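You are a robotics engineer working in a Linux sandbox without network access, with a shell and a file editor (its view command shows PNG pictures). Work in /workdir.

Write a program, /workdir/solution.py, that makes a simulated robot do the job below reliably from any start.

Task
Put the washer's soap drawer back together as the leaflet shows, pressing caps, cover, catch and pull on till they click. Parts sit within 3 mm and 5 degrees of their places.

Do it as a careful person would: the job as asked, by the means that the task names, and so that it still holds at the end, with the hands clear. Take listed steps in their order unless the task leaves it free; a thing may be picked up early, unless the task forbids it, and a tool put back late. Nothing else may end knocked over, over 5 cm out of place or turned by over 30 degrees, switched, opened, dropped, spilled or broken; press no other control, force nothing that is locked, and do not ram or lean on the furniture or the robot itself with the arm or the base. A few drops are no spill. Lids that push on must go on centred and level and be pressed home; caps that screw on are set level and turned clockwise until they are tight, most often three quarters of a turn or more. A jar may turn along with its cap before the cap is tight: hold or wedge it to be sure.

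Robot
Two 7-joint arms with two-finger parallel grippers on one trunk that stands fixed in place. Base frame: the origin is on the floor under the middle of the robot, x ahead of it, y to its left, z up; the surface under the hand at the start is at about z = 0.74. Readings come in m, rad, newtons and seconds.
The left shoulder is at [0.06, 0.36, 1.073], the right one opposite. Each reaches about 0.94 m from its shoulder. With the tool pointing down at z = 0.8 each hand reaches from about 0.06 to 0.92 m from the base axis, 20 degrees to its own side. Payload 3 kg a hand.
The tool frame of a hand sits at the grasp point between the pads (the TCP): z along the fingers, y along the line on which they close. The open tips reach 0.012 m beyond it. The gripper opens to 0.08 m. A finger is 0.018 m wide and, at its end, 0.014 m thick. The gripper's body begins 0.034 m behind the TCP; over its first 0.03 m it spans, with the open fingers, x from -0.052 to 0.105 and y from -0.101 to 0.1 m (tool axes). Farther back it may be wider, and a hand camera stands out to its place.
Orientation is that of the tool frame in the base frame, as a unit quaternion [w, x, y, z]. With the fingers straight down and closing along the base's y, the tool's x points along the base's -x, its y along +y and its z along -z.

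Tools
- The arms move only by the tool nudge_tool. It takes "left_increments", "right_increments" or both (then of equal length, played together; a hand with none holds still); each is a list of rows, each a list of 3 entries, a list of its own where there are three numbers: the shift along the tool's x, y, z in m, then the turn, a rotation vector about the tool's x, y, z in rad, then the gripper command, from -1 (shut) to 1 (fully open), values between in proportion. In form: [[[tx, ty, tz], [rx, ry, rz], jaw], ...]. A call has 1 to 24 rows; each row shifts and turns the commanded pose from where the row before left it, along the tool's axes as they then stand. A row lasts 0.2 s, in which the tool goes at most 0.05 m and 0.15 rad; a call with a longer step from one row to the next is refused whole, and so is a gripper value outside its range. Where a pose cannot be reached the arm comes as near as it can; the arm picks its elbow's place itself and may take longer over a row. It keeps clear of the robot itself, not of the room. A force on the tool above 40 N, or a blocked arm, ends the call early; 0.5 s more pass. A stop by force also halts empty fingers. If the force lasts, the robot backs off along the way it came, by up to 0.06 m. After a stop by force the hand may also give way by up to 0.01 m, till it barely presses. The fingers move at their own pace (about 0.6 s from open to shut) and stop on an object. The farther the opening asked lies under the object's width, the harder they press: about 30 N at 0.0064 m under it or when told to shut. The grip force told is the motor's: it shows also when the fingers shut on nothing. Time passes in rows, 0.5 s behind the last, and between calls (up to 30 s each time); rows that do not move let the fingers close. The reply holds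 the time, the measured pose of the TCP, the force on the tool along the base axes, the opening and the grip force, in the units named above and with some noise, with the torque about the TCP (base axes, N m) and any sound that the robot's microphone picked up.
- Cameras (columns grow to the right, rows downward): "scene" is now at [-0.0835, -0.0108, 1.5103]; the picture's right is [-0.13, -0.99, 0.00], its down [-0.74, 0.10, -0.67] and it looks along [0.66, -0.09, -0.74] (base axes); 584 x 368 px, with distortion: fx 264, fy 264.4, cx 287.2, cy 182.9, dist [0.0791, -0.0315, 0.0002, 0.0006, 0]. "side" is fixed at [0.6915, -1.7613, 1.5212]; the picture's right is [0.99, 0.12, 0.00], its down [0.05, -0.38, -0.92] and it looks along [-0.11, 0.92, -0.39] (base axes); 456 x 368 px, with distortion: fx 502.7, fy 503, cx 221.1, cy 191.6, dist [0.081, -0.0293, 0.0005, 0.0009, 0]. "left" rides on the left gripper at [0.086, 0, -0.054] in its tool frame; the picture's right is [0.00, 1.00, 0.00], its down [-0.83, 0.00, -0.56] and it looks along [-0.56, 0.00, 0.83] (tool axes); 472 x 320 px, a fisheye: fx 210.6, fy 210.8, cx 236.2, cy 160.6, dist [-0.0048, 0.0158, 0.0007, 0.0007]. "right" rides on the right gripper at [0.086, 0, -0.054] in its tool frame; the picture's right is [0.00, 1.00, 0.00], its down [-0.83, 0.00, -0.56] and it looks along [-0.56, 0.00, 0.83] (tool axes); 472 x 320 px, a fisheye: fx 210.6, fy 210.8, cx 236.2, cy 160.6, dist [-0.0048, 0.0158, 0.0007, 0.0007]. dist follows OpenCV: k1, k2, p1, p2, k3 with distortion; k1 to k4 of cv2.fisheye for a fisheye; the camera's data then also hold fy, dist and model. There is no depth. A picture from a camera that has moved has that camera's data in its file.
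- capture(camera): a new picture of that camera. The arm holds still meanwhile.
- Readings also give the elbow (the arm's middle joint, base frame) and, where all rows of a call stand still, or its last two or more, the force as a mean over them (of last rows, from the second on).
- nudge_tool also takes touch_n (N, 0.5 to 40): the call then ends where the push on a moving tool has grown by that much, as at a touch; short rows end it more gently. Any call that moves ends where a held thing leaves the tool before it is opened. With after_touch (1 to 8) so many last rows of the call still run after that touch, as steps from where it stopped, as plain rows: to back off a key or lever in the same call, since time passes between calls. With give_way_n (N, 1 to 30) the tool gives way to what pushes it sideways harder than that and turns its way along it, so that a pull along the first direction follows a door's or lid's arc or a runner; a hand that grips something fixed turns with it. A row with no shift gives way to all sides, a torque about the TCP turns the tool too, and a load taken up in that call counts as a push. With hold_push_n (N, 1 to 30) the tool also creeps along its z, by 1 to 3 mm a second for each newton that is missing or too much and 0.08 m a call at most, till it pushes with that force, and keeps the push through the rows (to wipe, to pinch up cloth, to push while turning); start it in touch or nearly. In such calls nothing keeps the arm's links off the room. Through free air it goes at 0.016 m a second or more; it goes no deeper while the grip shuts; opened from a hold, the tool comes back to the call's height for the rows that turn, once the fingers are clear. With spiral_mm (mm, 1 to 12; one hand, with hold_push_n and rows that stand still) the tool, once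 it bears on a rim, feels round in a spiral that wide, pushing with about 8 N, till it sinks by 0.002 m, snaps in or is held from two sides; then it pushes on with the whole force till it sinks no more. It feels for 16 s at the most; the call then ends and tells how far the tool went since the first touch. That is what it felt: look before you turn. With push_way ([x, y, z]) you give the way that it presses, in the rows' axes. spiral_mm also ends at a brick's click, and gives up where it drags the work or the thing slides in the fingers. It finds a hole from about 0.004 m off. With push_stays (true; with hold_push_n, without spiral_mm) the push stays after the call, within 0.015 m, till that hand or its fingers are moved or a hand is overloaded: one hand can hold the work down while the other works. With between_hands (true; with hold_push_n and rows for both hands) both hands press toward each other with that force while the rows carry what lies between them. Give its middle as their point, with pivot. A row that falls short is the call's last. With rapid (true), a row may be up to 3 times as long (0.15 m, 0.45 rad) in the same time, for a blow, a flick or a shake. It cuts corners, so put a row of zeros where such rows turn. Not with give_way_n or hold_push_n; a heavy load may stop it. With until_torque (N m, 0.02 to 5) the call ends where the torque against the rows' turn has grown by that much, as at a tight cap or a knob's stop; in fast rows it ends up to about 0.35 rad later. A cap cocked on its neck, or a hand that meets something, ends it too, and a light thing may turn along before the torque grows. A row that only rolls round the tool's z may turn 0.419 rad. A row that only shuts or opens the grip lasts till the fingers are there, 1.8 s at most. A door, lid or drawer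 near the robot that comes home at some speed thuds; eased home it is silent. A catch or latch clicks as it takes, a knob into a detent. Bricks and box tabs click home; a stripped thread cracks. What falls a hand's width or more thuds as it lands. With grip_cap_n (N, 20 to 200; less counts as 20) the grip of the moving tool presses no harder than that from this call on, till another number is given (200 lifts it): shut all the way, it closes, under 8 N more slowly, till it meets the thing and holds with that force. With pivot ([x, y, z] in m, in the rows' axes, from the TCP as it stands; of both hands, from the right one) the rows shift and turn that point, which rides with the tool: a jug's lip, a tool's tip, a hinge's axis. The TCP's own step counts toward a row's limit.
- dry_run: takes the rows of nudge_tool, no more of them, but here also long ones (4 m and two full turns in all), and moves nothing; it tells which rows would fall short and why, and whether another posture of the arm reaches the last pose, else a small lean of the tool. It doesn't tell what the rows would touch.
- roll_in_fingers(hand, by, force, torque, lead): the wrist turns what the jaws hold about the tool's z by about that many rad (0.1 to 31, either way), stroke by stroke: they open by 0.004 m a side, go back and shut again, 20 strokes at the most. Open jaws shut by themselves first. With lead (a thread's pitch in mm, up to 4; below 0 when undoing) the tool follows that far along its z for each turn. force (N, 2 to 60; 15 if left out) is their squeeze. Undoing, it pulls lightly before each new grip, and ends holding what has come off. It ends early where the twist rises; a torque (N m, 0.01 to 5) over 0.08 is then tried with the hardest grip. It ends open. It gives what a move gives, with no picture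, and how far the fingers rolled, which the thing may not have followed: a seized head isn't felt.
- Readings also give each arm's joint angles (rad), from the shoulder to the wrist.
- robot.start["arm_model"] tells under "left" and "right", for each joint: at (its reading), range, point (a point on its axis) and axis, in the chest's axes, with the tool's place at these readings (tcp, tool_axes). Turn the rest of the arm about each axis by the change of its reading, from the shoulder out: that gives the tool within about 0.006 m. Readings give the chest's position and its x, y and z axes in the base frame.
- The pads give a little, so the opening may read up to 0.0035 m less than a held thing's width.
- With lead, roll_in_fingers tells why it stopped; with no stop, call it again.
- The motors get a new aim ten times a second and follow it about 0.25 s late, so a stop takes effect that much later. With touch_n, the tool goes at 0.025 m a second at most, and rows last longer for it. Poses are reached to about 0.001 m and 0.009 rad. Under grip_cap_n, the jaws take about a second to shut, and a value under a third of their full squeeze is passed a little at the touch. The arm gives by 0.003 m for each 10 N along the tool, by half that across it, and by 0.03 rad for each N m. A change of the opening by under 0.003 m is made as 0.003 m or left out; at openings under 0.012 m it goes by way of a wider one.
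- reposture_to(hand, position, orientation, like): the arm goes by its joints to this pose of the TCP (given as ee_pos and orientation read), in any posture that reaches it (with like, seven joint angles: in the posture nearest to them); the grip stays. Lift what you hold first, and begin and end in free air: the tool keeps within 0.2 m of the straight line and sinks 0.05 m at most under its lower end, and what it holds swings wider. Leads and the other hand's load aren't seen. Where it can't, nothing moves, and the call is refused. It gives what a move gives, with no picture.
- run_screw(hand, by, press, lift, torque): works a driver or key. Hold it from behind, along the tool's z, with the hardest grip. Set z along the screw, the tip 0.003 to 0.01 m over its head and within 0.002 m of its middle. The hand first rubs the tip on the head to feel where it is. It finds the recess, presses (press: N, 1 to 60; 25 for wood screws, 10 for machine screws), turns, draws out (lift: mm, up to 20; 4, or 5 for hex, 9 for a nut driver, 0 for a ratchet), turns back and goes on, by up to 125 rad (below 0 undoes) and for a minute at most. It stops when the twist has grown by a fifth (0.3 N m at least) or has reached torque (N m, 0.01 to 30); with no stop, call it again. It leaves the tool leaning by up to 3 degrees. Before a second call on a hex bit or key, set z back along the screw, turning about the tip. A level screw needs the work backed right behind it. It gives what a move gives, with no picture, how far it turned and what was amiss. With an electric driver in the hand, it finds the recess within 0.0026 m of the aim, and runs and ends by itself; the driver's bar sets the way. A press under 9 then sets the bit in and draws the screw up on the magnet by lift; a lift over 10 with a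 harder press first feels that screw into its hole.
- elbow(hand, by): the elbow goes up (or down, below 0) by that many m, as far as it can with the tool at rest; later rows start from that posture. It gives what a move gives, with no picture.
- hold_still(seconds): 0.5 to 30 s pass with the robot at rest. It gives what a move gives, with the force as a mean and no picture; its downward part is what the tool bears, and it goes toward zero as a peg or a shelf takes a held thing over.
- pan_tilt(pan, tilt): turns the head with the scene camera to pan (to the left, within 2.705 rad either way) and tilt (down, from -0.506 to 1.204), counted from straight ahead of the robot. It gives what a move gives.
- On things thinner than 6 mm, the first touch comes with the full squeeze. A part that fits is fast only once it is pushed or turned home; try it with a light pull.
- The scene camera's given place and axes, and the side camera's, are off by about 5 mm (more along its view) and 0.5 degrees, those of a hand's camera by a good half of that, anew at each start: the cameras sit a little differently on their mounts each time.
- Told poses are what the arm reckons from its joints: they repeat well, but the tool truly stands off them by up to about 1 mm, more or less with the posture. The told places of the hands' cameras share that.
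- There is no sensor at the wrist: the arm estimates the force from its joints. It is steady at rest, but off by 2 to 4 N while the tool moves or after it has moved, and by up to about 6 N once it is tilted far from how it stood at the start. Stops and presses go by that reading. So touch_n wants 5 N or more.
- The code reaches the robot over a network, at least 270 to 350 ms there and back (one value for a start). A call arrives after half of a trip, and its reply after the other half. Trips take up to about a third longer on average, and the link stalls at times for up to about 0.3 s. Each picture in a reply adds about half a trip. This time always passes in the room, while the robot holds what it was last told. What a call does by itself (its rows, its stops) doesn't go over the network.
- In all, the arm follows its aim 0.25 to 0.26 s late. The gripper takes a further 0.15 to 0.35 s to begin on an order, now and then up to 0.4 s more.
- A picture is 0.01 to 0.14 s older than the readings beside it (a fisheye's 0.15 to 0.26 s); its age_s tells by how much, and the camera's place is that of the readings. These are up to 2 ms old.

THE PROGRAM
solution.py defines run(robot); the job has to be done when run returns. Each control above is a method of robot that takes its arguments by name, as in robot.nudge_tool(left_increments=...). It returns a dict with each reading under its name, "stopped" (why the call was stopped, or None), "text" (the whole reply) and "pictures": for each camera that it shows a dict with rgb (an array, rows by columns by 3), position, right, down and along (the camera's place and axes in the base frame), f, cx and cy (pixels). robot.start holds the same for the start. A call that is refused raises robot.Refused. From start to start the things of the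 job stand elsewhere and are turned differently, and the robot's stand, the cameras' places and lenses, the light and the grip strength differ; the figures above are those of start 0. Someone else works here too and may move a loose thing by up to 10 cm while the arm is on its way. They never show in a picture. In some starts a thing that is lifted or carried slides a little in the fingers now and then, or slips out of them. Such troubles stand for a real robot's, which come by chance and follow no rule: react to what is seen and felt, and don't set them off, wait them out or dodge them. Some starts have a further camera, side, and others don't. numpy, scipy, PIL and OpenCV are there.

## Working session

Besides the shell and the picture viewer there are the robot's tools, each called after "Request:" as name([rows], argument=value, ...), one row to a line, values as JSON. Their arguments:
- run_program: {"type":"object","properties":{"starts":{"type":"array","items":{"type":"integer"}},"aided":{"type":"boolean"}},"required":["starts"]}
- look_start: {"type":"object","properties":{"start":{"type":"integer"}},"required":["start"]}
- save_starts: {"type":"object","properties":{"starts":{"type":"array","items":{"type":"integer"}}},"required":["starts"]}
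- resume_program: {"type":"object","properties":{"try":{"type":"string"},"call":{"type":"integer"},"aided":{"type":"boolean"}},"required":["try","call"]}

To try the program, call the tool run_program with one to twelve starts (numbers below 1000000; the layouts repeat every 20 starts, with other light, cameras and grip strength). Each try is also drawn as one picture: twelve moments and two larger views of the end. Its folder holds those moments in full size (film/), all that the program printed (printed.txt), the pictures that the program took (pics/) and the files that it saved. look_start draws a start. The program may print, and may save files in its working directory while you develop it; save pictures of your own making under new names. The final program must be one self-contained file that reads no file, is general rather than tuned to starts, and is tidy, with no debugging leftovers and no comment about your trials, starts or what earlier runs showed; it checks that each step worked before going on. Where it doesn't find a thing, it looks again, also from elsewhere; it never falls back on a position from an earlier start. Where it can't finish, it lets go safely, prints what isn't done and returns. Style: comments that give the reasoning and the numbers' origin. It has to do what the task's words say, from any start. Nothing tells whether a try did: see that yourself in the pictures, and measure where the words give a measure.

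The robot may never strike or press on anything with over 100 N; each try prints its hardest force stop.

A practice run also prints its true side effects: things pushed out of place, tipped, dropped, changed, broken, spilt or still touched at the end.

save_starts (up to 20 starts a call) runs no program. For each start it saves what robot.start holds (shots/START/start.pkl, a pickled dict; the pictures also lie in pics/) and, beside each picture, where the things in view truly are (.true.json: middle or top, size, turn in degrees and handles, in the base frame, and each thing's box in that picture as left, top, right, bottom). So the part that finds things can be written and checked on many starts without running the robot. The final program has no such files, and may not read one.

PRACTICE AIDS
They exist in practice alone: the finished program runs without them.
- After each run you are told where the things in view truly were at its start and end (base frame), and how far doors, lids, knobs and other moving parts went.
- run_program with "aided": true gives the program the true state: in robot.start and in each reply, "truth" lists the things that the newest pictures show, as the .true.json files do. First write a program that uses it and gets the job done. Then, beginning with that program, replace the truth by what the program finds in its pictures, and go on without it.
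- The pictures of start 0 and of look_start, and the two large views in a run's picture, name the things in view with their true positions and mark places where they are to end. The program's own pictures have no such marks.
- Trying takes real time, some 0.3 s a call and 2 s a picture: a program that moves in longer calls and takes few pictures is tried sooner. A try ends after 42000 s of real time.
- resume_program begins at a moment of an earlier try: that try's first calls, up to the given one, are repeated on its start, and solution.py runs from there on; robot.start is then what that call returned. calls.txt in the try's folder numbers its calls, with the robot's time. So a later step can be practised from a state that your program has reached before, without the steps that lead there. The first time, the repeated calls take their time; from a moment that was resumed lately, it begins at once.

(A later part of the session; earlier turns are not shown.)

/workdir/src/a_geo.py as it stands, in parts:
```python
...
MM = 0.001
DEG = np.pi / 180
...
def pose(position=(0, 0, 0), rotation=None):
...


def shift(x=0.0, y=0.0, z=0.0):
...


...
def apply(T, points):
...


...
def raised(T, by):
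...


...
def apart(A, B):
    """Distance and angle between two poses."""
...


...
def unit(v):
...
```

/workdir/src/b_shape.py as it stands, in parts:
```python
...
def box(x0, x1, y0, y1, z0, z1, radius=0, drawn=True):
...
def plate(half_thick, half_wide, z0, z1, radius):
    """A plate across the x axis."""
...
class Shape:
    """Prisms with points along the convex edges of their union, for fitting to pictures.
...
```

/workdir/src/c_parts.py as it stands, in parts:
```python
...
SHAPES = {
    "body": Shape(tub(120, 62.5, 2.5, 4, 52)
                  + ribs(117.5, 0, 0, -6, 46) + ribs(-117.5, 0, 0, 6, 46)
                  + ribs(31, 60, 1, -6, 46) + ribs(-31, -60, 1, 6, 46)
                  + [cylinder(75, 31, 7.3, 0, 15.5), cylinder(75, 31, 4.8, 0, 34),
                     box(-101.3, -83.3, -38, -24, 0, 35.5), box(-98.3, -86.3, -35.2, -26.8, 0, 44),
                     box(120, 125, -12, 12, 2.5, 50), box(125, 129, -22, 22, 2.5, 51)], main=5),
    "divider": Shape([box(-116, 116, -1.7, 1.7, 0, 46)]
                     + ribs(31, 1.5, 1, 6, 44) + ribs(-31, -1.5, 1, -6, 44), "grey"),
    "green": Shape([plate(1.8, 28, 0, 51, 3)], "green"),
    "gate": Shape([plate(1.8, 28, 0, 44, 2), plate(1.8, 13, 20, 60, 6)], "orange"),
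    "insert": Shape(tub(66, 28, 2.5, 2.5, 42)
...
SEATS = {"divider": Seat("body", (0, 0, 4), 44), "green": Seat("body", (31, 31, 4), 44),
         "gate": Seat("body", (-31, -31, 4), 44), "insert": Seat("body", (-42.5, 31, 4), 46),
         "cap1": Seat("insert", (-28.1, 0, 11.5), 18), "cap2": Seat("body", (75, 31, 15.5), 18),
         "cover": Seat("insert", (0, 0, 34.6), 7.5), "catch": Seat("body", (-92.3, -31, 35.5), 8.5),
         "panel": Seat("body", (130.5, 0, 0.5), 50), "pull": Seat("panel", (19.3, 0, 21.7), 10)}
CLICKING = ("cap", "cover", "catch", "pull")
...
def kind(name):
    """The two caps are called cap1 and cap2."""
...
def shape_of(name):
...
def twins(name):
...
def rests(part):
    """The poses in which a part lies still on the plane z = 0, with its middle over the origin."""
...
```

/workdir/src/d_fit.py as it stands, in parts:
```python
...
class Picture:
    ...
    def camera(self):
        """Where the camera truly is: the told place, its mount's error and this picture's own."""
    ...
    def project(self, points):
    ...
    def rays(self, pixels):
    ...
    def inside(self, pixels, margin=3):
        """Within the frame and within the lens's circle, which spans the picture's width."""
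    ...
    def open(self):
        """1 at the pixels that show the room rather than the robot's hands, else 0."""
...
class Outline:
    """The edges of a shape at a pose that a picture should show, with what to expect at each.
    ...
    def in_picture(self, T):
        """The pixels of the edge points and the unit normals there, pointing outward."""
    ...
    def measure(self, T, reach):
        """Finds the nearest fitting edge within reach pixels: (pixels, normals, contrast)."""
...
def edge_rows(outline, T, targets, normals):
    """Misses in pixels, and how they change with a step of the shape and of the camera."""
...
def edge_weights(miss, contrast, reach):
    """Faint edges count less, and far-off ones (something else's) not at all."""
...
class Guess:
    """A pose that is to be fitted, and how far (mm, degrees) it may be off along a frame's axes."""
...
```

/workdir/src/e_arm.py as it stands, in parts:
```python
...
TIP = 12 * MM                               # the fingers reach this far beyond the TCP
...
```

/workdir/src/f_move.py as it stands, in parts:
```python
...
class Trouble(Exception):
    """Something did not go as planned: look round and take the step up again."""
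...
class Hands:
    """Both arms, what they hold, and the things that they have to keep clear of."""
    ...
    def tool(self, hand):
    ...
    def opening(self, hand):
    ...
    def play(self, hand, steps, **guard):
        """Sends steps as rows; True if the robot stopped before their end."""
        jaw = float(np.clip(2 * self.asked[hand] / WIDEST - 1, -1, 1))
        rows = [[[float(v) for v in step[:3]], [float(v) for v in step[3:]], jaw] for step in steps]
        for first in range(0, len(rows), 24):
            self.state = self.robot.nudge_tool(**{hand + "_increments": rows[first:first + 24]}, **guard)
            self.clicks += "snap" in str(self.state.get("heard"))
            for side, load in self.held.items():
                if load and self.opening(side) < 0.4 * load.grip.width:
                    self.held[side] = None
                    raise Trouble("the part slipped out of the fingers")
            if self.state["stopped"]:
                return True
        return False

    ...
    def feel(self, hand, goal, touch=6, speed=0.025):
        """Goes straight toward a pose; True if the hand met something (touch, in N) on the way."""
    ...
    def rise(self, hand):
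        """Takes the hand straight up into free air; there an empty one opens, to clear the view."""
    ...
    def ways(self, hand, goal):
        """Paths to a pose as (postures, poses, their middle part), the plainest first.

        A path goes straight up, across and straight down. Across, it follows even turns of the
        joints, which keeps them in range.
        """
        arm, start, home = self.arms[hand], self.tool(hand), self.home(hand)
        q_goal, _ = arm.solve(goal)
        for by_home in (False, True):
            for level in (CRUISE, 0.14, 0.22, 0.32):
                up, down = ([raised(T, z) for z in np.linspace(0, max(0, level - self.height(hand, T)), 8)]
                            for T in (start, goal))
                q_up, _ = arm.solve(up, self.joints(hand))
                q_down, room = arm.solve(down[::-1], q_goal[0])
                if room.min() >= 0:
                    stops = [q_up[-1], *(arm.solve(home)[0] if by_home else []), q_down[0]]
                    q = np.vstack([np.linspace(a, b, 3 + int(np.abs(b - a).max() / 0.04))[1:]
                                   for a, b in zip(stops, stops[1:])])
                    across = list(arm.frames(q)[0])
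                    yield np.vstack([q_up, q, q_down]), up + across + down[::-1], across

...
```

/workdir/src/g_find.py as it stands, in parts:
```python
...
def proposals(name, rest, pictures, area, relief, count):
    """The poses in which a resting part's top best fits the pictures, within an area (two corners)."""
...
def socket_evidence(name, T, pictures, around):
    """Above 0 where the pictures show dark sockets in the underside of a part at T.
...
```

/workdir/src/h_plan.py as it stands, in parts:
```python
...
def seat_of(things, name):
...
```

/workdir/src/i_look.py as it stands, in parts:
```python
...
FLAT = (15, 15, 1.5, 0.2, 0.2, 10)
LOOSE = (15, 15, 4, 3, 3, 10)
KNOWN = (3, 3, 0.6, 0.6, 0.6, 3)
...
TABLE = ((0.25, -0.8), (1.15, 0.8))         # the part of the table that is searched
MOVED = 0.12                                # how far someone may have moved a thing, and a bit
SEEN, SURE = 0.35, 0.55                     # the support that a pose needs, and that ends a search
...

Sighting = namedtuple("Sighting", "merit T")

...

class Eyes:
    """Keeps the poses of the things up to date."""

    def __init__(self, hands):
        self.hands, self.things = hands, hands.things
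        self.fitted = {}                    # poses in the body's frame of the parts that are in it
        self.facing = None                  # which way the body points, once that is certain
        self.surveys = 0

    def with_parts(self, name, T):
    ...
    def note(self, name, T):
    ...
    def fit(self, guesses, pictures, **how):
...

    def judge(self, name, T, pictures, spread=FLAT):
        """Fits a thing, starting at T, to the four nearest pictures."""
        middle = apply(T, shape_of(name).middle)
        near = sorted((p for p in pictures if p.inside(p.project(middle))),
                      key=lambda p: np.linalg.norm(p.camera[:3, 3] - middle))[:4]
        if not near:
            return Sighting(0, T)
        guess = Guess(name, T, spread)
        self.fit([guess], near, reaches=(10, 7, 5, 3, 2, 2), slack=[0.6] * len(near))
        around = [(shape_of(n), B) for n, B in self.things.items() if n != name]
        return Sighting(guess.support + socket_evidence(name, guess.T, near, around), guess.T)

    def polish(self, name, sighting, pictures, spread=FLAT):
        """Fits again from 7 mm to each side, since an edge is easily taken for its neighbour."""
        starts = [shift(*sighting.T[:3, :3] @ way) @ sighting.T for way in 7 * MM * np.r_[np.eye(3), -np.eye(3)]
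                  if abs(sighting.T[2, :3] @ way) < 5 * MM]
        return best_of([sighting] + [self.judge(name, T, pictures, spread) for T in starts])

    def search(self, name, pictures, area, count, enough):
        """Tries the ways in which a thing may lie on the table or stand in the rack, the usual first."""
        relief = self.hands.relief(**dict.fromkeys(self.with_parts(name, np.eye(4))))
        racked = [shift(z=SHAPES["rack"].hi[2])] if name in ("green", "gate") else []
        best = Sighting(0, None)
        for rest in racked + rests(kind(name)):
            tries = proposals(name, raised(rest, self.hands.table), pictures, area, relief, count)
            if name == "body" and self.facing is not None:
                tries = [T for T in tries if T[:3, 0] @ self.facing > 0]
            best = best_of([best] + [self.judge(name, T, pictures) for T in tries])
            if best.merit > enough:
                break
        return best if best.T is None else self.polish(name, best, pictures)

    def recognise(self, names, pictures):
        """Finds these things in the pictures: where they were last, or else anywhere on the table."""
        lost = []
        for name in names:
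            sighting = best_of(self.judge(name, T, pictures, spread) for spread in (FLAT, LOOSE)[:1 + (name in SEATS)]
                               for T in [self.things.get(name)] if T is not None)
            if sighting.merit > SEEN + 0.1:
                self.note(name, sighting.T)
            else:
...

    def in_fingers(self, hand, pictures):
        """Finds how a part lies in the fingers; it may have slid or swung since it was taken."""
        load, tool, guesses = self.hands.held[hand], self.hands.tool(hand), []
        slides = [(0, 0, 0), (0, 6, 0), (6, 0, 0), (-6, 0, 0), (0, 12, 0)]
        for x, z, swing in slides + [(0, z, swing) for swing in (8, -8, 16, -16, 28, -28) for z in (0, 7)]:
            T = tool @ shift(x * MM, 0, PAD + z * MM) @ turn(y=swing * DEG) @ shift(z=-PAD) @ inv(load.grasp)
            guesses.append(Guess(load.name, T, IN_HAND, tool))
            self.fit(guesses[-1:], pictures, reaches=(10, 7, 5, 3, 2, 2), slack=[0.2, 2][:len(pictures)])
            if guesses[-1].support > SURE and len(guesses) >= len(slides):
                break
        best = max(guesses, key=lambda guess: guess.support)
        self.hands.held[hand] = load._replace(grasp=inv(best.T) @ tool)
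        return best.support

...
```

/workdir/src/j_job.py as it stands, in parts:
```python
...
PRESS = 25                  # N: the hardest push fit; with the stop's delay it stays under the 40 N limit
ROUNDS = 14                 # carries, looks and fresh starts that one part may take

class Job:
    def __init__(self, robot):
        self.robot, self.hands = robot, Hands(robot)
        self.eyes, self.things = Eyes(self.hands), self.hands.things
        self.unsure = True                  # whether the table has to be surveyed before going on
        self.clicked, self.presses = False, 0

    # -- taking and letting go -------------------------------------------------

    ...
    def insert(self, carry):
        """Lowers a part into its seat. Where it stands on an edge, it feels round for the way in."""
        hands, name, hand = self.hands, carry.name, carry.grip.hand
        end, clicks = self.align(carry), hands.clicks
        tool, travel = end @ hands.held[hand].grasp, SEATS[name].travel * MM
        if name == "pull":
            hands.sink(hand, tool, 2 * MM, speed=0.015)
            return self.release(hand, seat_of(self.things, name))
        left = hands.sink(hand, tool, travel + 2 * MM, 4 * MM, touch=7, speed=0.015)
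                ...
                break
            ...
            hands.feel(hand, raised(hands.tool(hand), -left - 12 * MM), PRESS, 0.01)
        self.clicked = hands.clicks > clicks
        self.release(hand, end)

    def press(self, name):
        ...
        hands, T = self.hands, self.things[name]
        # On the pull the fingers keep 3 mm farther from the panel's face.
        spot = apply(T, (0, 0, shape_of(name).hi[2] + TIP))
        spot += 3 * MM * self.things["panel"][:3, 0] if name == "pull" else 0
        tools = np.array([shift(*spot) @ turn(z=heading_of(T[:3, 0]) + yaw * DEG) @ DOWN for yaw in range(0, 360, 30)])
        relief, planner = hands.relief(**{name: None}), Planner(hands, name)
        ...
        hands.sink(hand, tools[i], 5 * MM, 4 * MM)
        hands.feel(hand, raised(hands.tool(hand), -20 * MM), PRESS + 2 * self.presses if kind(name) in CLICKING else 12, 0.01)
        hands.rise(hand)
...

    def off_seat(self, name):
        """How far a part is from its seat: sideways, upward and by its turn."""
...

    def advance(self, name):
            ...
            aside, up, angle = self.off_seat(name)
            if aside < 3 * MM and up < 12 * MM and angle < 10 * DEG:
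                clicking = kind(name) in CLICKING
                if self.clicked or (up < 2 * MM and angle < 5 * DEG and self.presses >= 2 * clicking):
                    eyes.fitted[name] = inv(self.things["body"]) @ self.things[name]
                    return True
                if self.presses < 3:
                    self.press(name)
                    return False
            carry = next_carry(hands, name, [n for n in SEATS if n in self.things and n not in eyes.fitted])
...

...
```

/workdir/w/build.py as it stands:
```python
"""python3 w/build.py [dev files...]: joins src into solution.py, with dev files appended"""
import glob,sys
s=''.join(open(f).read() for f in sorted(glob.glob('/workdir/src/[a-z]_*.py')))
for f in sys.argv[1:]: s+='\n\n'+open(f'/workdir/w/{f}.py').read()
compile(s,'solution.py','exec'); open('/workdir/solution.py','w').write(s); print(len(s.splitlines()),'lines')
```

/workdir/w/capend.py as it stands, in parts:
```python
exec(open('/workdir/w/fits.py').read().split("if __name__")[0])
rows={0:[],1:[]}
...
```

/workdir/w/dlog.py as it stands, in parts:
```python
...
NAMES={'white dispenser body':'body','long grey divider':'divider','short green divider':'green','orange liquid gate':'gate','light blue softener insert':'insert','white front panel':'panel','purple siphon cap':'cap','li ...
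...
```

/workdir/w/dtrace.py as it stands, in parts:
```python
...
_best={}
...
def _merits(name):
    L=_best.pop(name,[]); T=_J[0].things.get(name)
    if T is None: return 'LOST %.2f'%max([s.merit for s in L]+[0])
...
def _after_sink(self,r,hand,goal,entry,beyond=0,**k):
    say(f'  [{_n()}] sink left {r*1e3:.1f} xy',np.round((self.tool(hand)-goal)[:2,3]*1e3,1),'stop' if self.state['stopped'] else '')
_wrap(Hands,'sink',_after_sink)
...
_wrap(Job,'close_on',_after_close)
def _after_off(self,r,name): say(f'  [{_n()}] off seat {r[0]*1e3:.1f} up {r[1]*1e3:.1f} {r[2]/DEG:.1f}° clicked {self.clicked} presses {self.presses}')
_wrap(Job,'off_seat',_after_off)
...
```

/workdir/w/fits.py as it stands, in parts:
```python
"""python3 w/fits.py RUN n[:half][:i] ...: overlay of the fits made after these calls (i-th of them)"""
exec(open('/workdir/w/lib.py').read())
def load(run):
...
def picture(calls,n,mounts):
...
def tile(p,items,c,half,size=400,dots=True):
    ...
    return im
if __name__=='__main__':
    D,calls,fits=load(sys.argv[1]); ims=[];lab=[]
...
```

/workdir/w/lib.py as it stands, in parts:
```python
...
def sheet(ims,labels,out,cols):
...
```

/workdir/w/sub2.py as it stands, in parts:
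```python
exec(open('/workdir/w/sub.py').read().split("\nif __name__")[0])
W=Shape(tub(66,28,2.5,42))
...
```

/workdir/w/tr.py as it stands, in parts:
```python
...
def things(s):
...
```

```bash
cd /workdir && cat > w/sub.py <<'EOF'
def sub(f,a,b):
    f='/workdir/'+(f if '/' in f else f'src/{f}.py'); s=open(f).read(); assert s.count(a)==1,(f,a[:60],s.count(a)); open(f,'w').write(s.replace(a,b))
def between(f,a,z,b):
    """replaces from a up to (not including) z"""
    f='/workdir/'+(f if '/' in f else f'src/{f}.py'); s=open(f).read(); assert s.count(a)==1,(f,a[:60],s.count(a)); i=s.index(a); j=s.index(z,i+1) if z else len(s); open(f,'w').write(s[:i]+b+s[j:])
EOF
python3 - <<'EOF'
exec(open('/workdir/w/sub.py').read())
sub('c_parts','box(-116, 116, -1.7, 1.7, 0, 46)','box(-116, 116, -1.9, 1.9, 0, 46)')
sub('c_parts','Shape([plate(1.8, 28, 0, 51, 3)]','Shape([plate(1.9, 28, 0, 51, 3)]')
sub('c_parts','Shape([plate(1.8, 28, 0, 44, 2), plate(1.8, 13, 20, 60, 6)]','Shape([plate(1.9, 28, 0, 44, 2), plate(1.9, 13, 20, 60, 6)]')
between('i_look','Sighting = namedtuple','class Eyes','''# A pose that pictures speak for: the share of its edges that they show, and how much edge that is.
Sighting = namedtuple("Sighting", "merit amount T")
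NOTHING = Sighting(0, 0, None)


def best_of(sightings):
    """The share counts most. But a tub fits the outline of one upside down too, and shows more."""
    return max(sightings, key=lambda sighting: sighting.merit ** 3 * sighting.amount, default=NOTHING)


''')
between('i_look','    def judge(','    def in_fingers','''    def judge(self, name, T, pictures, spread=FLAT):
        """Fits a thing, starting at T, to the four nearest pictures.

        A pose that is free to lean always fits a little better, so it has to fit clearly better.
        """
        middle = apply(T, shape_of(name).middle)
        near = sorted(((np.linalg.norm(p.camera[:3, 3] - middle), i) for i, p in enumerate(pictures)
                       if p.inside(p.project(middle))))[:4]
        if not near:
            return NOTHING
        guess, pictures = Guess(name, T, spread), [pictures[i] for _, i in near]
        self.fit([guess], pictures, reaches=(3, 2, 2, 2) if spread is KNOWN else (10, 7, 5, 3, 2, 2),
                 slack=[0.6] * len(near))
        around = [(shape_of(n), B) for n, B in self.things.items() if n != name]
        merit = guess.support + socket_evidence(name, guess.T, pictures, around) - 0.04 * (spread is LOOSE)
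        return Sighting(merit, np.mean(guess.sought * [far for far, _ in near]), guess.T)

    def search(self, name, pictures, area, count, enough):
        """Tries the ways in which a thing may lie on the table or stand in the rack, the usual first."""
        relief = self.hands.relief(**dict.fromkeys(self.with_parts(name, np.eye(4))))
        racked = [shift(z=SHAPES["rack"].hi[2])] if name in ("green", "gate") else []
        best = NOTHING
        for rest in racked + rests(kind(name)):
            tries = proposals(name, raised(rest, self.hands.table), pictures, area, relief, count)
            if name == "body" and self.facing is not None:
                tries = [T for T in tries if T[:3, 0] @ self.facing > 0]
            best = best_of([best] + [self.judge(name, T, pictures) for T in tries])
            if best.merit > enough:
                break
        if best.T is None:
            return best
        # An edge is easily taken for its neighbour, so the fit is tried from 7 mm to each side too.
        ways = [way for way in np.r_[best.T.T[:3, :3], -best.T.T[:3, :3]] if abs(way[2]) < 0.7]
        return best_of([best] + [self.judge(name, shift(*7 * MM * way) @ best.T, pictures) for way in ways])

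    def recheck(self, name, T, pictures):
        """The best fit near a pose."""
        spreads = (KNOWN, FLAT, LOOSE) if name in SEATS else (FLAT,)
        return best_of(self.judge(name, T, pictures, spread) for spread in spreads if T is not None)

    def recognise(self, names, pictures):
        """Finds these things in the pictures: where they were last, or else anywhere on the table."""
        lost = []
        for name in names:
            sighting = self.recheck(name, self.things.get(name), pictures)
            if sighting.merit > SURE:
                self.note(name, sighting.T)
            else:
                lost.append((name, sighting))
                self.things.pop(name, None)
        for name, sighting in lost:
            sighting = best_of([sighting, self.search(name, pictures, TABLE, 4, SURE)])
            if sighting.merit > SEEN:
                self.note(name, sighting.T)

    def locate(self, name, pictures, enough=np.inf):
        """Finds a thing in close pictures, where it is thought to be or as far off as it may be moved."""
        best = self.recheck(name, self.things[name], pictures)
        if best.merit < enough:
            middle = apply(self.things[name], shape_of(name).middle)[:2]
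            found = self.search(name, pictures, (middle - MOVED, middle + MOVED), 2, np.inf)
            best = best_of([best, found, self.recheck(name, found.T, pictures)])
        if best.merit < SEEN:
            raise Trouble(f"the {kind(name)} is not where it was")
        self.note(name, best.T)

''')
sub('f_move','''            for side, load in self.held.items():
                if load and self.opening(side) < 0.4 * load.grip.width:
''','''            lost = "left the tool" in str(self.state["stopped"])
            for side, load in self.held.items():
                if load and (self.opening(side) < 0.4 * load.grip.width or (lost and side == hand)):
''')
sub('w/dtrace.py','L=_best.pop(name,[]);','L=[s for s in _best.pop(name,[]) if s.T is not None];')
EOF
cat > w/sum.py <<'EOF'
"""python3 w/sum.py NNN: short account of each try"""
import glob,sys,re
for d in sorted(glob.glob(f'/workdir/runs/{sys.argv[1]}_start*'),key=lambda d:int(d.split('start')[1])):
    out=[]
    for l in open(d+'/out.txt'):
        n=re.search(r'\[(\d+)\]',l); n=n and n.group(1)
        if 'CARRY' in l: w=l.split(); out.append(f'{w[2]}{"~" if w[8]=="True" else ""}:{w[6]}@{n}' if w[6]!='seat' else f'{w[2]}@{n}')
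        elif 'TROUBLE' in l: out.append(f'\n   !!{n} '+l.split('TROUBLE ')[1].strip().replace('<advance','').replace('<fit_part','').replace('<run','')+';')
        elif 'PRESS' in l: out.append('press')
        elif 'heard' in l: out.append('*'+l.split('heard')[1].strip())
        elif 'sink left' in l and out and 'stop' in l: out.append(l.split()[3].split('.')[0])
        elif 'DONE' in l: out.append('|')
        elif 'NO OBS' in l or 'REFUSED' in l or 'SHORT' in l or 'FAILED' in l or 'Error' in l or l.startswith('end'): out.append(l.strip()[:110])
        elif 'LOST' in l: out.append('LOST:'+','.join(re.findall(r'(\w+):LOST',l)))
    print(d.split('start')[1],' '.join(out)[:int(sys.argv[2]) if len(sys.argv)>2 else 1200])
EOF
python3 w/build.py dlog dtrace; python3 - <<'EOF'
exec(open('/workdir/w/fits.py').read().split("if __name__")[0])
import time
class R: pass
def replay(run,n,name,enough):
    D,calls,fits=load(run); f=[f for f in fits if f['n']==n and f['items'][0][0]==name][-1]
    st=[s for s in D['log'][-1]['states'] if s['n']<n][-1]
    r=R(); r.start=D['start']; h=Hands(r); E=Eyes(h); h.things.update(f['things']); h.things[name]=st['things'][name]; h.mounts.update(f['mounts']); h.table=f['table']; E.fitted=st['fitted']
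    P=[picture(calls,pn,h.mounts) for pn,_,_ in f['pics']]; t0=time.time()
    E.locate(name,P,enough); T=h.things[name]; t=[t for t in calls[n]['out']['truth'] if NAMES.get(t['name'])==name][0]
    print(run,n,name,(apply(T,shape_of(name).middle)-t['centre'])*1e3,T[2,:3],round(time.time()-t0,1))
replay('012_start19',159,'insert',9)
for n in(70,105,140): replay('012_start13',n,'divider',SURE)
replay('012_start19',68,'divider',SURE); replay('012_start19',116,'green',SURE)
EOF
```

```text
1934 lines
012_start19 159 insert [ 0.87 -0.58 -2.32] [0. 0. 1.] 2.1
012_start13 70 divider [0.6  0.98 0.44] [-0.  0.  1.] 0.2
012_start13 105 divider [1.88 1.48 2.61] [0.   0.01 1.  ] 0.2
012_start13 140 divider [1.66 1.11 2.97] [0.   0.01 1.  ] 0.2
012_start19 68 divider [ 0.06 -0.91  1.04] [0. 0. 1.] 0.2
012_start19 116 green [-0.27  0.09  0.3 ] [0. 0. 1.] 0.1
```

```bash
cd /workdir && cat > w/rp.py <<'EOF'
exec(open('/workdir/w/fits.py').read().split("if __name__")[0])
import time
class R: pass
def state(run,n,name):
    D,calls,fits=load(run); f=[f for f in fits if f['n']==n and f['items'][0][0]==name][-1]
    st=[s for s in D['log'][-1]['states'] if s['n']<n][-1]
    r=R(); r.start=D['start']; h=Hands(r); E=Eyes(h); h.things.update(f['things']); h.mounts.update(f['mounts']); h.table=f['table']; E.fitted=st['fitted']; E.facing=st['facing']
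    if name in st['things']: h.things[name]=st['things'][name]
    P=[picture(calls,pn,h.mounts) for pn,_,_ in f['pics']]
    t=[t for t in calls[n]['out'].get('truth',[]) if NAMES.get(t['name'])==kind(name)]
    return h,E,P,t
def used(p,E,name,T,c,half,size=520,reach=3):
    """tile with the edge points used: green found, red not"""
    im=tile(p,[],c,half,size); o=Outline(shape_of(name),T,p,[(shape_of(n),B) for n,B in E.things.items() if n!=name]+p.hands)
    if len(o)<2: return im
    tg,nr,con=o.measure(T,reach); miss,_,_=edge_rows(o,T,tg,nr); w=edge_weights(miss,con,reach); at,_=o.in_picture(T)
    d=np.linalg.norm(c-p.camera[:3,3]); z=unit(c-p.camera[:3,3]); x=unit(np.cross(z,(0,0,1))); y=np.cross(z,x)
    r=p.rays(at); Q=p.camera[:3,3]+r*(d/(r@z))[:,None]-c
    for u,k in zip(np.c_[Q@x,Q@y]*size/(2*half)+size/2-.5,w):
        if abs(u).max()<2000: cv2.circle(im,(int(u[0]*16),int(u[1]*16)),14,(int(255*(1-k)),int(255*k),0),-1,cv2.LINE_AA,4)
    return im
EOF
python3 - <<'EOF'
exec(open('/workdir/w/rp.py').read())
h,E,P,t=state('012_start13',105,'divider'); T=seat_of(h.things,'divider'); m=shape_of('divider').middle
print((apply(T,m)-t[0]['centre'])*1e3,(apply(h.things['divider'],m)-t[0]['centre'])*1e3)
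S=[E.judge('divider',T,P,s) for s in(KNOWN,FLAT,LOOSE)]
for s in S: print(round(s.merit,2),round(s.amount),(apply(s.T,m)-t[0]['centre'])*1e3)
for p in P: p.slip=np.eye(4)
sheet([used(p,E,'divider',U,apply(T,m),0.09) for U in(T,S[1].T) for p in P],['']*4,'w/m.png',4)
EOF
```

```text
[-0.7  -0.23 -1.65] [-0.01 -0.3  -1.42]
0.7 85 [-0.68 -0.28 -1.29]
0.71 87 [0.48 1.33 1.01]
0.66 89 [1.98 1.23 2.77]
```

View /workdir/w/m.png

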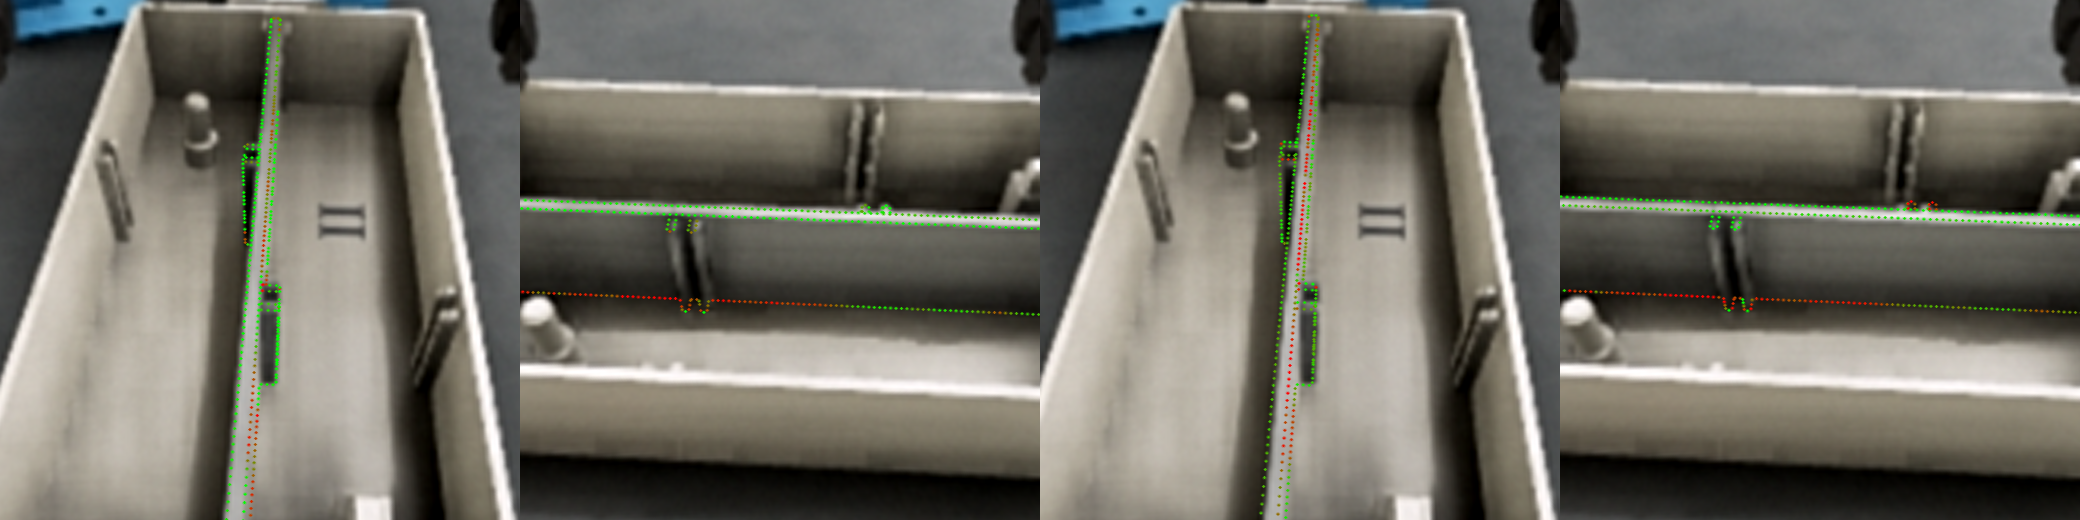

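```bash
cd /workdir && python3 - <<'EOF'
exec(open('/workdir/w/sub.py').read())
sub('i_look','''        A pose that is free to lean always fits a little better, so it has to fit clearly better.
''','''        A freer pose always fits a little better, so it has to fit clearly better.
''')
sub('i_look','''around) - 0.04 * (spread is LOOSE)
''','''around)
        merit += {KNOWN: 0.04, FLAT: 0, LOOSE: -0.04}[spread]
''')
sub('j_job','''        self.clicked, self.presses = False, 0

    # -- taking''','''        self.home, self.presses = False, 0  # whether the part has clicked, or was felt to be right down

    # -- taking''')
sub('j_job','''        self.clicked = hands.clicks > clicks
''','''        self.home = hands.clicks > clicks if kind(name) in CLICKING else left < 2.5 * MM
''')
between('j_job','''        # On the pull the fingers keep''','''        tools = np.array([shift(*spot)''','''        top = np.array(PRESS_AT.get(name, (0, 0, shape_of(name).hi[2] / MM))) * MM + (0, 0, TIP)
        seat = seat_of(self.things, name)
        spot = apply(min(T @ twins(name), key=lambda twin: apart(twin, seat)[1]), top)
''')
between('j_job','''        hands.feel(hand, raised(hands.tool(hand), -20 * MM)''','''    def off_seat''','''        clicking = kind(name) in CLICKING
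        hands.feel(hand, raised(hands.tool(hand), -20 * MM), PRESS + 2 * self.presses if clicking else 12, 0.01)
        self.home = hands.clicks > clicks if clicking else (hands.tool(hand)[2, 3] - apply(seat, top)[2]) < 2.5 * MM
        self.presses += 1
        hands.rise(hand)

''')
between('j_job','''            if aside < 3 * MM and up''','''                    eyes.fitted[name]''','''            if aside < 4 * MM and up < 12 * MM and angle < 10 * DEG:
                # A click may have gone unheard: then the part stays right down under hard presses.
                if (self.home and up < 4 * MM and angle < 5 * DEG) or (self.presses >= 2 and up < 1.5 * MM):
''')
s=open('/workdir/src/j_job.py').read().replace('self.clicked, self.presses','self.home, self.presses'); open('/workdir/src/j_job.py','w').write(s)
sub('j_job','''ROUNDS = 14 ''','''# A part is pressed in the middle of its top; the insert on its partition, and the pull 3 mm
# farther from the panel's face, which leaves room for the fingers (mm).
PRESS_AT = {"insert": (20.1, 0, 37), "pull": (3, 0, 20)}
ROUNDS = 14 ''')
s=open('/workdir/w/dtrace.py').read().replace('self.clicked','self.home'); open('/workdir/w/dtrace.py','w').write(s)
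EOF
python3 w/build.py dlog dtrace
```

```text
1939 lines
```

Request:
run_program(starts=[19,4,13,16,0,7], aided=true)

```text
start 19: the program ran to its end; ended at 1662 s after 830 calls; force stops 0; side effects: none; picture: runs/013_start19/film.png
truly, at the start (base frame, m): white dispenser body middle [0.52, 0.016, 0.766], turned 50.0 degrees; long grey divider middle [0.723, 0.469, 0.763], turned -39.0 degrees; short green divider middle [0.508, 0.358, 0.772], turned 3.0 degrees; orange liquid gate middle [0.514, 0.238, 0.776], turned 3.0 degrees; light blue softener insert middle [0.602, -0.308, 0.761], turned 109.0 degrees; white front panel middle [0.64, -0.438, 0.775], turned -87.0 degrees; purple siphon cap middle [0.763, 0.084, 0.749], turned -117.0 degrees; purple siphon cap middle [0.787, -0.113, 0.749], turned 37.0 degrees; light blue softener cover middle [0.732, -0.3, 0.753], turned 61.0 degrees; red release catch middle [0.775, -0.177, 0.751], turned -95.0 degrees; silver drawer pull middle [0.752, 0.145, 0.75], turned 88.0 degrees; wooden drying rack middle [0.546, 0.3, 0.751], turned -87.0 degrees; leaflet middle [0.948, -0.031, 0.873], turned -97.0 degrees
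truly, at the end (base frame, m): white dispenser body middle [0.521, 0.02, 0.766], turned 50.0 degrees; long grey divider middle [0.518, 0.017, 0.767], turned -130.0 degrees; short green divider middle [0.515, 0.06, 0.77], turned 50.0 degrees; orange liquid gate middle [0.523, -0.027, 0.774], turned 50.0 degrees; light blue softener insert middle [0.467, 0.005, 0.765], turned 50.0 degrees; white front panel middle [0.609, 0.123, 0.776], turned 50.0 degrees; purple siphon cap middle [0.543, 0.094, 0.77], turned -179.0 degrees; light blue softener cover middle [0.467, 0.005, 0.793], turned 50.0 degrees; red release catch middle [0.482, -0.073, 0.787], turned -131.0 degrees; silver drawer pull middle [0.615, 0.131, 0.775], turned 49.0 degrees; wooden drying rack middle [0.546, 0.3, 0.751], turned -87.0 degrees
Not fitted: pull.

start 4: the program ran to its end; ended at 1066 s after 536 calls; force stops 1, the hardest at 42 N; side effects: sd cup is still touched; picture: runs/013_start4/film.png
truly, at the start (base frame, m): white dispenser body middle [0.615, 0.001, 0.766], turned -26.0 degrees; long grey divider middle [0.68, 0.152, 0.763], turned -5.0 degrees; short green divider middle [0.627, 0.399, 0.772], turned 10.0 degrees; orange liquid gate middle [0.649, 0.281, 0.776], turned 10.0 degrees; light blue softener insert middle [0.674, -0.275, 0.761], turned -103.0 degrees; white front panel middle [0.696, -0.464, 0.775], turned 157.0 degrees; purple siphon cap middle [0.83, 0.225, 0.749], turned 30.0 degrees; purple siphon cap middle [0.789, 0.072, 0.749], turned 73.0 degrees; light blue softener cover middle [0.845, -0.277, 0.753], turned 159.0 degrees; red release catch middle [0.76, -0.191, 0.751], turned -169.0 degrees; silver drawer pull middle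 [0.549, -0.189, 0.75], turned -28.0 degrees; wooden drying rack middle [0.672, 0.346, 0.751], turned -80.0 degrees
truly, at the end (base frame, m): white dispenser body middle [0.613, 0.003, 0.766], turned -26.0 degrees; long grey divider middle [0.602, 0.003, 0.77], turned 148.0 degrees; orange liquid gate middle [0.649, 0.281, 0.776], turned 10.0 degrees; light blue softener insert middle [0.654, 0.012, 0.847], turned 155.0 degrees; white front panel middle [0.696, -0.464, 0.775], turned 157.0 degrees; purple siphon cap middle [0.83, 0.225, 0.749], turned 30.0 degrees; purple siphon cap middle [0.789, 0.072, 0.749], turned 73.0 degrees; light blue softener cover middle [0.845, -0.277, 0.753], turned 159.0 degrees; red release catch middle [0.76, -0.191, 0.751], turned -169.0 degrees; silver drawer pull middle [0.549, -0.189, 0.75], turned -28.0 degrees; wooden drying rack middle [0.672, 0.346, 0.751], turned -80.0 degrees; leaflet middle [0.995, 0.018, 0.873], turned -86.0 degrees
Not fitted: divider, green, gate, insert, cap1, cap2, cover, catch, panel, pull.
The right hand could not be put away: no clear way.

start 13: the program ran to its end; ended at 1360 s after 642 calls; force stops 0; side effects: none; picture: runs/013_start13/film.png
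truly, at the start (base frame, m): white dispenser body middle [0.52, -0.105, 0.766], turned -93.0 degrees; long grey divider middle [0.714, 0.292, 0.769], turned -93.0 degrees; short green divider middle [0.646, 0.355, 0.772], turned -3.0 degrees; orange liquid gate middle [0.641, 0.235, 0.776], turned -3.0 degrees; light blue softener insert middle [0.494, -0.336, 0.761], turned 104.0 degrees; white front panel middle [0.686, -0.551, 0.775], turned -152.0 degrees; purple siphon cap middle [0.517, 0.14, 0.749], turned 111.0 degrees; purple siphon cap middle [0.724, 0.143, 0.749], turned 110.0 degrees; light blue softener cover middle [0.649, -0.295, 0.753], turned 14.0 degrees; red release catch middle [0.666, -0.166, 0.751], turned 68.0 degrees; silver drawer pull middle [0.717, 0.041, 0.75], turned 117.0 degrees; wooden drying rack middle [0.679, 0.293, 0.751], turned -93.0 degrees
truly, at the end (base frame, m): white dispenser body middle [0.522, -0.107, 0.766], turned -94.0 degrees; long grey divider middle [0.522, -0.102, 0.767], turned 86.0 degrees; short green divider middle [0.551, -0.134, 0.77], turned 87.0 degrees; orange liquid gate middle [0.494, -0.07, 0.774], turned -93.0 degrees; light blue softener insert middle [0.556, -0.06, 0.765], turned -94.0 degrees; white front panel middle [0.514, -0.241, 0.776], turned -94.0 degrees; purple siphon cap middle [0.549, -0.179, 0.77], turned -171.0 degrees; light blue softener cover middle [0.556, -0.06, 0.792], turned 86.0 degrees; red release catch middle [0.497, -0.008, 0.787], turned 86.0 degrees; silver drawer pull middle [0.514, -0.252, 0.773], turned -93.0 degrees

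start 16: the program ran to its end; ended at 987 s after 450 calls; force stops 0; side effects: none; picture: runs/013_start16/film.png
truly, at the start (base frame, m): white dispenser body middle [0.504, -0.137, 0.766], turned -126.0 degrees; long grey divider middle [0.757, 0.127, 0.769], turned -121.0 degrees; short green divider middle [0.728, 0.214, 0.772], turned -31.0 degrees; orange liquid gate middle [0.666, 0.111, 0.776], turned -31.0 degrees; light blue softener insert middle [0.487, -0.355, 0.761], turned 144.0 degrees; white front panel middle [0.772, -0.644, 0.775], turned 49.0 degrees; purple siphon cap middle [0.686, -0.091, 0.749], turned 32.0 degrees; purple siphon cap middle [0.69, -0.252, 0.749], turned 106.0 degrees; light blue softener cover middle [0.667, -0.433, 0.753], turned -121.0 degrees; red release catch middle [0.542, 0.105, 0.751], turned 177.0 degrees; silver drawer pull middle [0.746, -0.28, 0.75], turned -175.0 degrees; wooden drying rack middle [0.727, 0.145, 0.751], turned -121.0 degrees
truly, at the end (base frame, m): white dispenser body middle [0.504, -0.137, 0.766], turned -126.0 degrees; long grey divider middle [0.551, -0.112, 0.794], turned 75.0 degrees; short green divider middle [0.727, 0.214, 0.772], turned -30.0 degrees; orange liquid gate middle [0.666, 0.111, 0.776], turned -30.0 degrees; light blue softener insert middle [0.508, -0.564, 0.761], turned 4.0 degrees; white front panel middle [0.772, -0.644, 0.775], turned 49.0 degrees; purple siphon cap middle [0.38, 0.04, 0.749], turned -90.0 degrees; purple siphon cap middle [0.69, -0.252, 0.749], turned 106.0 degrees; light blue softener cover middle [0.667, -0.433, 0.753], turned -121.0 degrees; red release catch middle [0.542, 0.105, 0.751], turned 177.0 degrees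; silver drawer pull middle [0.746, -0.28, 0.75], turned -175.0 degrees
Not fitted: divider, green, gate, insert, cap1, cap2, cover, catch, panel, pull.

start 0: the program ran to its end; ended at 1087 s after 512 calls; force stops 0; side effects: none; picture: runs/013_start0/film.png
truly, at the start (base frame, m): white dispenser body middle [0.556, -0.08, 0.766], turned -121.0 degrees; long grey divider middle [0.697, 0.268, 0.767], turned -153.0 degrees; short green divider middle [0.572, 0.328, 0.772], turned -25.0 degrees; orange liquid gate middle [0.522, 0.218, 0.776], turned -25.0 degrees; light blue softener insert middle [0.785, -0.341, 0.761], turned 85.0 degrees; white front panel middle [0.624, -0.593, 0.775], turned 121.0 degrees; purple siphon cap middle [0.763, -0.245, 0.749], turned 9.0 degrees; purple siphon cap middle [0.677, 0.095, 0.749], turned -158.0 degrees; light blue softener cover middle [0.441, -0.376, 0.753], turned 33.0 degrees; red release catch middle [0.746, -0.196, 0.751], turned -72.0 degrees; silver drawer pull middle [0.703, -0.335, 0.75], turned 169.0 degrees; wooden drying rack middle [0.579, 0.258, 0.751], turned -115.0 degrees
truly, at the end (base frame, m): white dispenser body middle [0.564, -0.082, 0.766], turned -121.0 degrees; long grey divider middle [0.566, -0.078, 0.767], turned 59.0 degrees; short green divider middle [0.576, -0.119, 0.77], turned 59.0 degrees; orange liquid gate middle [0.555, -0.036, 0.774], turned 58.0 degrees; light blue softener insert middle [0.615, -0.056, 0.765], turned -121.0 degrees; white front panel middle [0.493, -0.197, 0.776], turned -121.0 degrees; purple siphon cap middle [0.554, -0.158, 0.77], turned 134.0 degrees; purple siphon cap middle [0.63, -0.032, 0.769], turned 141.0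 degrees; light blue softener cover middle [0.615, -0.056, 0.792], turned 59.0 degrees; red release catch middle [0.588, 0.016, 0.787], turned -121.0 degrees; silver drawer pull middle [0.488, -0.206, 0.773], turned -121.0 degrees

start 7: the program ran to its end; ended at 1624 s after 749 calls; force stops 0; side effects: none; picture: runs/013_start7/film.png
truly, at the start (base frame, m): white dispenser body middle [0.58, 0.015, 0.766], turned -89.0 degrees; long grey divider middle [0.425, 0.167, 0.763], turned -111.0 degrees; short green divider middle [0.641, 0.362, 0.772], turned -3.0 degrees; orange liquid gate middle [0.635, 0.242, 0.776], turned -3.0 degrees; light blue softener insert middle [0.463, -0.188, 0.761], turned 28.0 degrees; white front panel middle [0.539, -0.546, 0.775], turned 26.0 degrees; purple siphon cap middle [0.713, 0.149, 0.749], turned -21.0 degrees; purple siphon cap middle [0.693, -0.018, 0.749], turned 40.0 degrees; light blue softener cover middle [0.699, -0.369, 0.753], turned 109.0 degrees; red release catch middle [0.742, -0.198, 0.751], turned 34.0 degrees; silver drawer pull middle [0.77, -0.029, 0.75], turned 33.0 degrees; wooden drying rack middle [0.673, 0.301, 0.751], turned -93.0 degrees; leaflet middle [0.94, -0.04, 0.873], turned -96.0 degrees
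truly, at the end (base frame, m): 
Not fitted: cap2, cover, catch, panel, pull.
```

```bash
cd /workdir && python3 w/sum.py 013 1500
```

```text
0 divider@47 0 | green@79 1 | gate@115 1 | insert@153 0 | cap1:table@186 cap1@207 3 press 4 *snap | 
   !!245 the cap is not where it was in locate<inspect; cap2:table@276 -3 cap2@299 2 *snap | cover@333 5 5 5 5 0 *snap | catch@392 1 *snap | panel@425 0 | pull@457 press 
   !!475 no room to press in press; press *snap 0 | end 512 1197
4 divider@47 45 31 29 26 25 
   !!95 the divider has been moved in pick; 
   !!129 the grasp missed in pick; divider@164 
   !!178 the hand was stopped in line<align<insert; divider@197 33 33 33 33 33 33 33 33 32 33 33 33 32 33 33 33 32 
   !!294 the part does not go in in insert; divider@313 
   !!315 no clear way in follow<travel<align<insert; divider@335 
   !!335 no clear way in follow<travel<align<insert; divider@355 
   !!355 no clear way in follow<travel<align<insert; *thud 
   !!356 the part slipped out of the fingers in play<follow<park<survey; 
   !!383 the divider has been moved in pick; divider@417 
   !!433 the part or the body is not where it should be in align<insert; divider@452 
   !!467 the part or the body is not where it should be in align<insert; divider@486 
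   !!501 the part or the body is not where it should be in align<insert; divider@521 
   !!536 the part or the body is not where it should be in align<insert; [536] FAILED divider t=1401 divider:table@536 
   !!536 no clear way in follow<travel<put_down<finish; end 536 1401
7 divider@46 -0 | green@82 0 | gate@115 0 | insert@150 0 | cap1:table@183 -0 -0 cap1:table@206 0 
   !!228 the part slipped out of the fingers in play<line<lift<pick; pull:table@261 0 catch:table@282 17 
   !!292 no grasp within reach in next_carry; -1 cap2:table@328 [332] SHORT ['left hand out of reach, approached as far as the arm can: row 7 (row 7: joint 6 at its end (1 is [333] SHORT ['left hand out of reach, approached as far as the arm can: row 2 (row 2: joint 6 at its end (1 is 
   !!340 the cap is not where it was in locate<inspect; 0 cap1:table@373 2 cap1@395 
   !!396 the part slipped out of the fingers in play<follow<travel<align; 0 cap1:table@430 -2 cap1@452 0 *snap | cap2@486 [500] SHORT ['left hand out of reach, approached as far as the arm can: row 1 (row 1: the arm is stretched; sh 
   !!501 the part or the body is not where it should be in align<insert; cap2@519 
   !!520 no clear way in follow<travel<align<insert; cap2@537 
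   !!538 no clear way in follow<travel<align<insert; cap2@555 
   !!556 no clear way in follow<travel<align<insert; cap2@575 
   !!576 no clear way in follow<travel<align<insert; cap2@593 
   !!594 no clear way in follow<travel<align<insert; cap2@611 
   !!612 no clear way in follow<travel<align<insert; cap2@629 
   !!630 no clear way in follow<travel<align<insert; cap2@648 
   !!649 no clear way in follow<travel<align<insert; cap2@666 
   !!667 no clear way in follow<travel<align<insert; cap2@686 
   !!687 no clear way in follow<travel<ali
13 divider@48 -0 | green@84 0 | gate@120 0 | insert@157 -0 | cap1:table@191 -1 cap1@212 2 *snap | 
   !!238 the cap is not where it was in locate<inspect; 
   !!264 the cap has been moved in pick; -2 
   !!299 the grasp missed in pick; 17 
   !!331 the fingers met something in pick; cap2:table@368 -3 cap2:table@391 cap2@413 1 *snap | cover@450 [455] SHORT ['left hand out of reach, approached as far as the arm can: row 16 (row 16: the arm would meet the [466] SHORT ['left hand out of reach, approached as far as the arm can: row 2 (row 2: the arm would meet the o 7 7 7 2 *snap | catch@508 2 *snap | panel@544 51 0 | pull@582 press 
   !!603 no room to press in press; press *snap | end 642 1439
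16 divider@47 
   !!48 the part slipped out of the fingers in play<follow<travel<align; 
   !!76 the insert has been moved in pick; divider@114 
   !!129 the part or the body is not where it should be in align<insert; divider@148 
   !!163 the part or the body is not where it should be in align<insert; divider@182 
   !!197 the part or the body is not where it should be in align<insert; *thud 
   !!209 the part slipped out of the fingers in play<follow<survey; cap1:table@243 0 
   !!254 the divider is not where it was in locate<inspect; divider@285 
   !!300 the part or the body is not where it should be in align<insert; divider@319 
   !!334 the part or the body is not where it should be in align<insert; divider@353 
   !!368 the part or the body is not where it should be in align<insert; divider@387 
   !!402 the part or the body is not where it should be in align<insert; divider@421 
   !!436 the part or the body is not where it should be in align<insert; *thud 
   !!448 the part slipped out of the fingers in play<follow<survey; [448] FAILED divider t=1348 end 450 1351
19 divider@47 -0 | green@79 0 | gate@114 0 | insert@148 0 | cap1:table@181 0 cap1:table@202 0 cap1:table@225 -4 cap1@246 
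   !!255 the part or the body is not where it should be in align<insert; cap1@274 17 0 *snap | cap2:table@317 -4 cap2@339 18 16 18 18 18 17 18 18 17 -0 *snap | cover@419 4 press *snap 1 | catch@469 1 *snap | panel@502 -0 | pull@535 press 
   !!553 no room to press in press; press 
   !!575 no room to press in press; press 
   !!598 no room to press in press; press 
   !!621 no room to press in press; press 
   !!644 no room to press in press; press 
   !!667 no room to press in press; press 
   !!690 no room to press in press; press 
   !!713 no room to press in press; press 
   !!736 no room to press in press; press 
   !!759 no room to press in press; press 
   !!782 no room to press in press; press 
   !!805 no room to press in press; press 
   !!828 no room to press in press; [828] FAILED pull t=1676 end 830 1679
```

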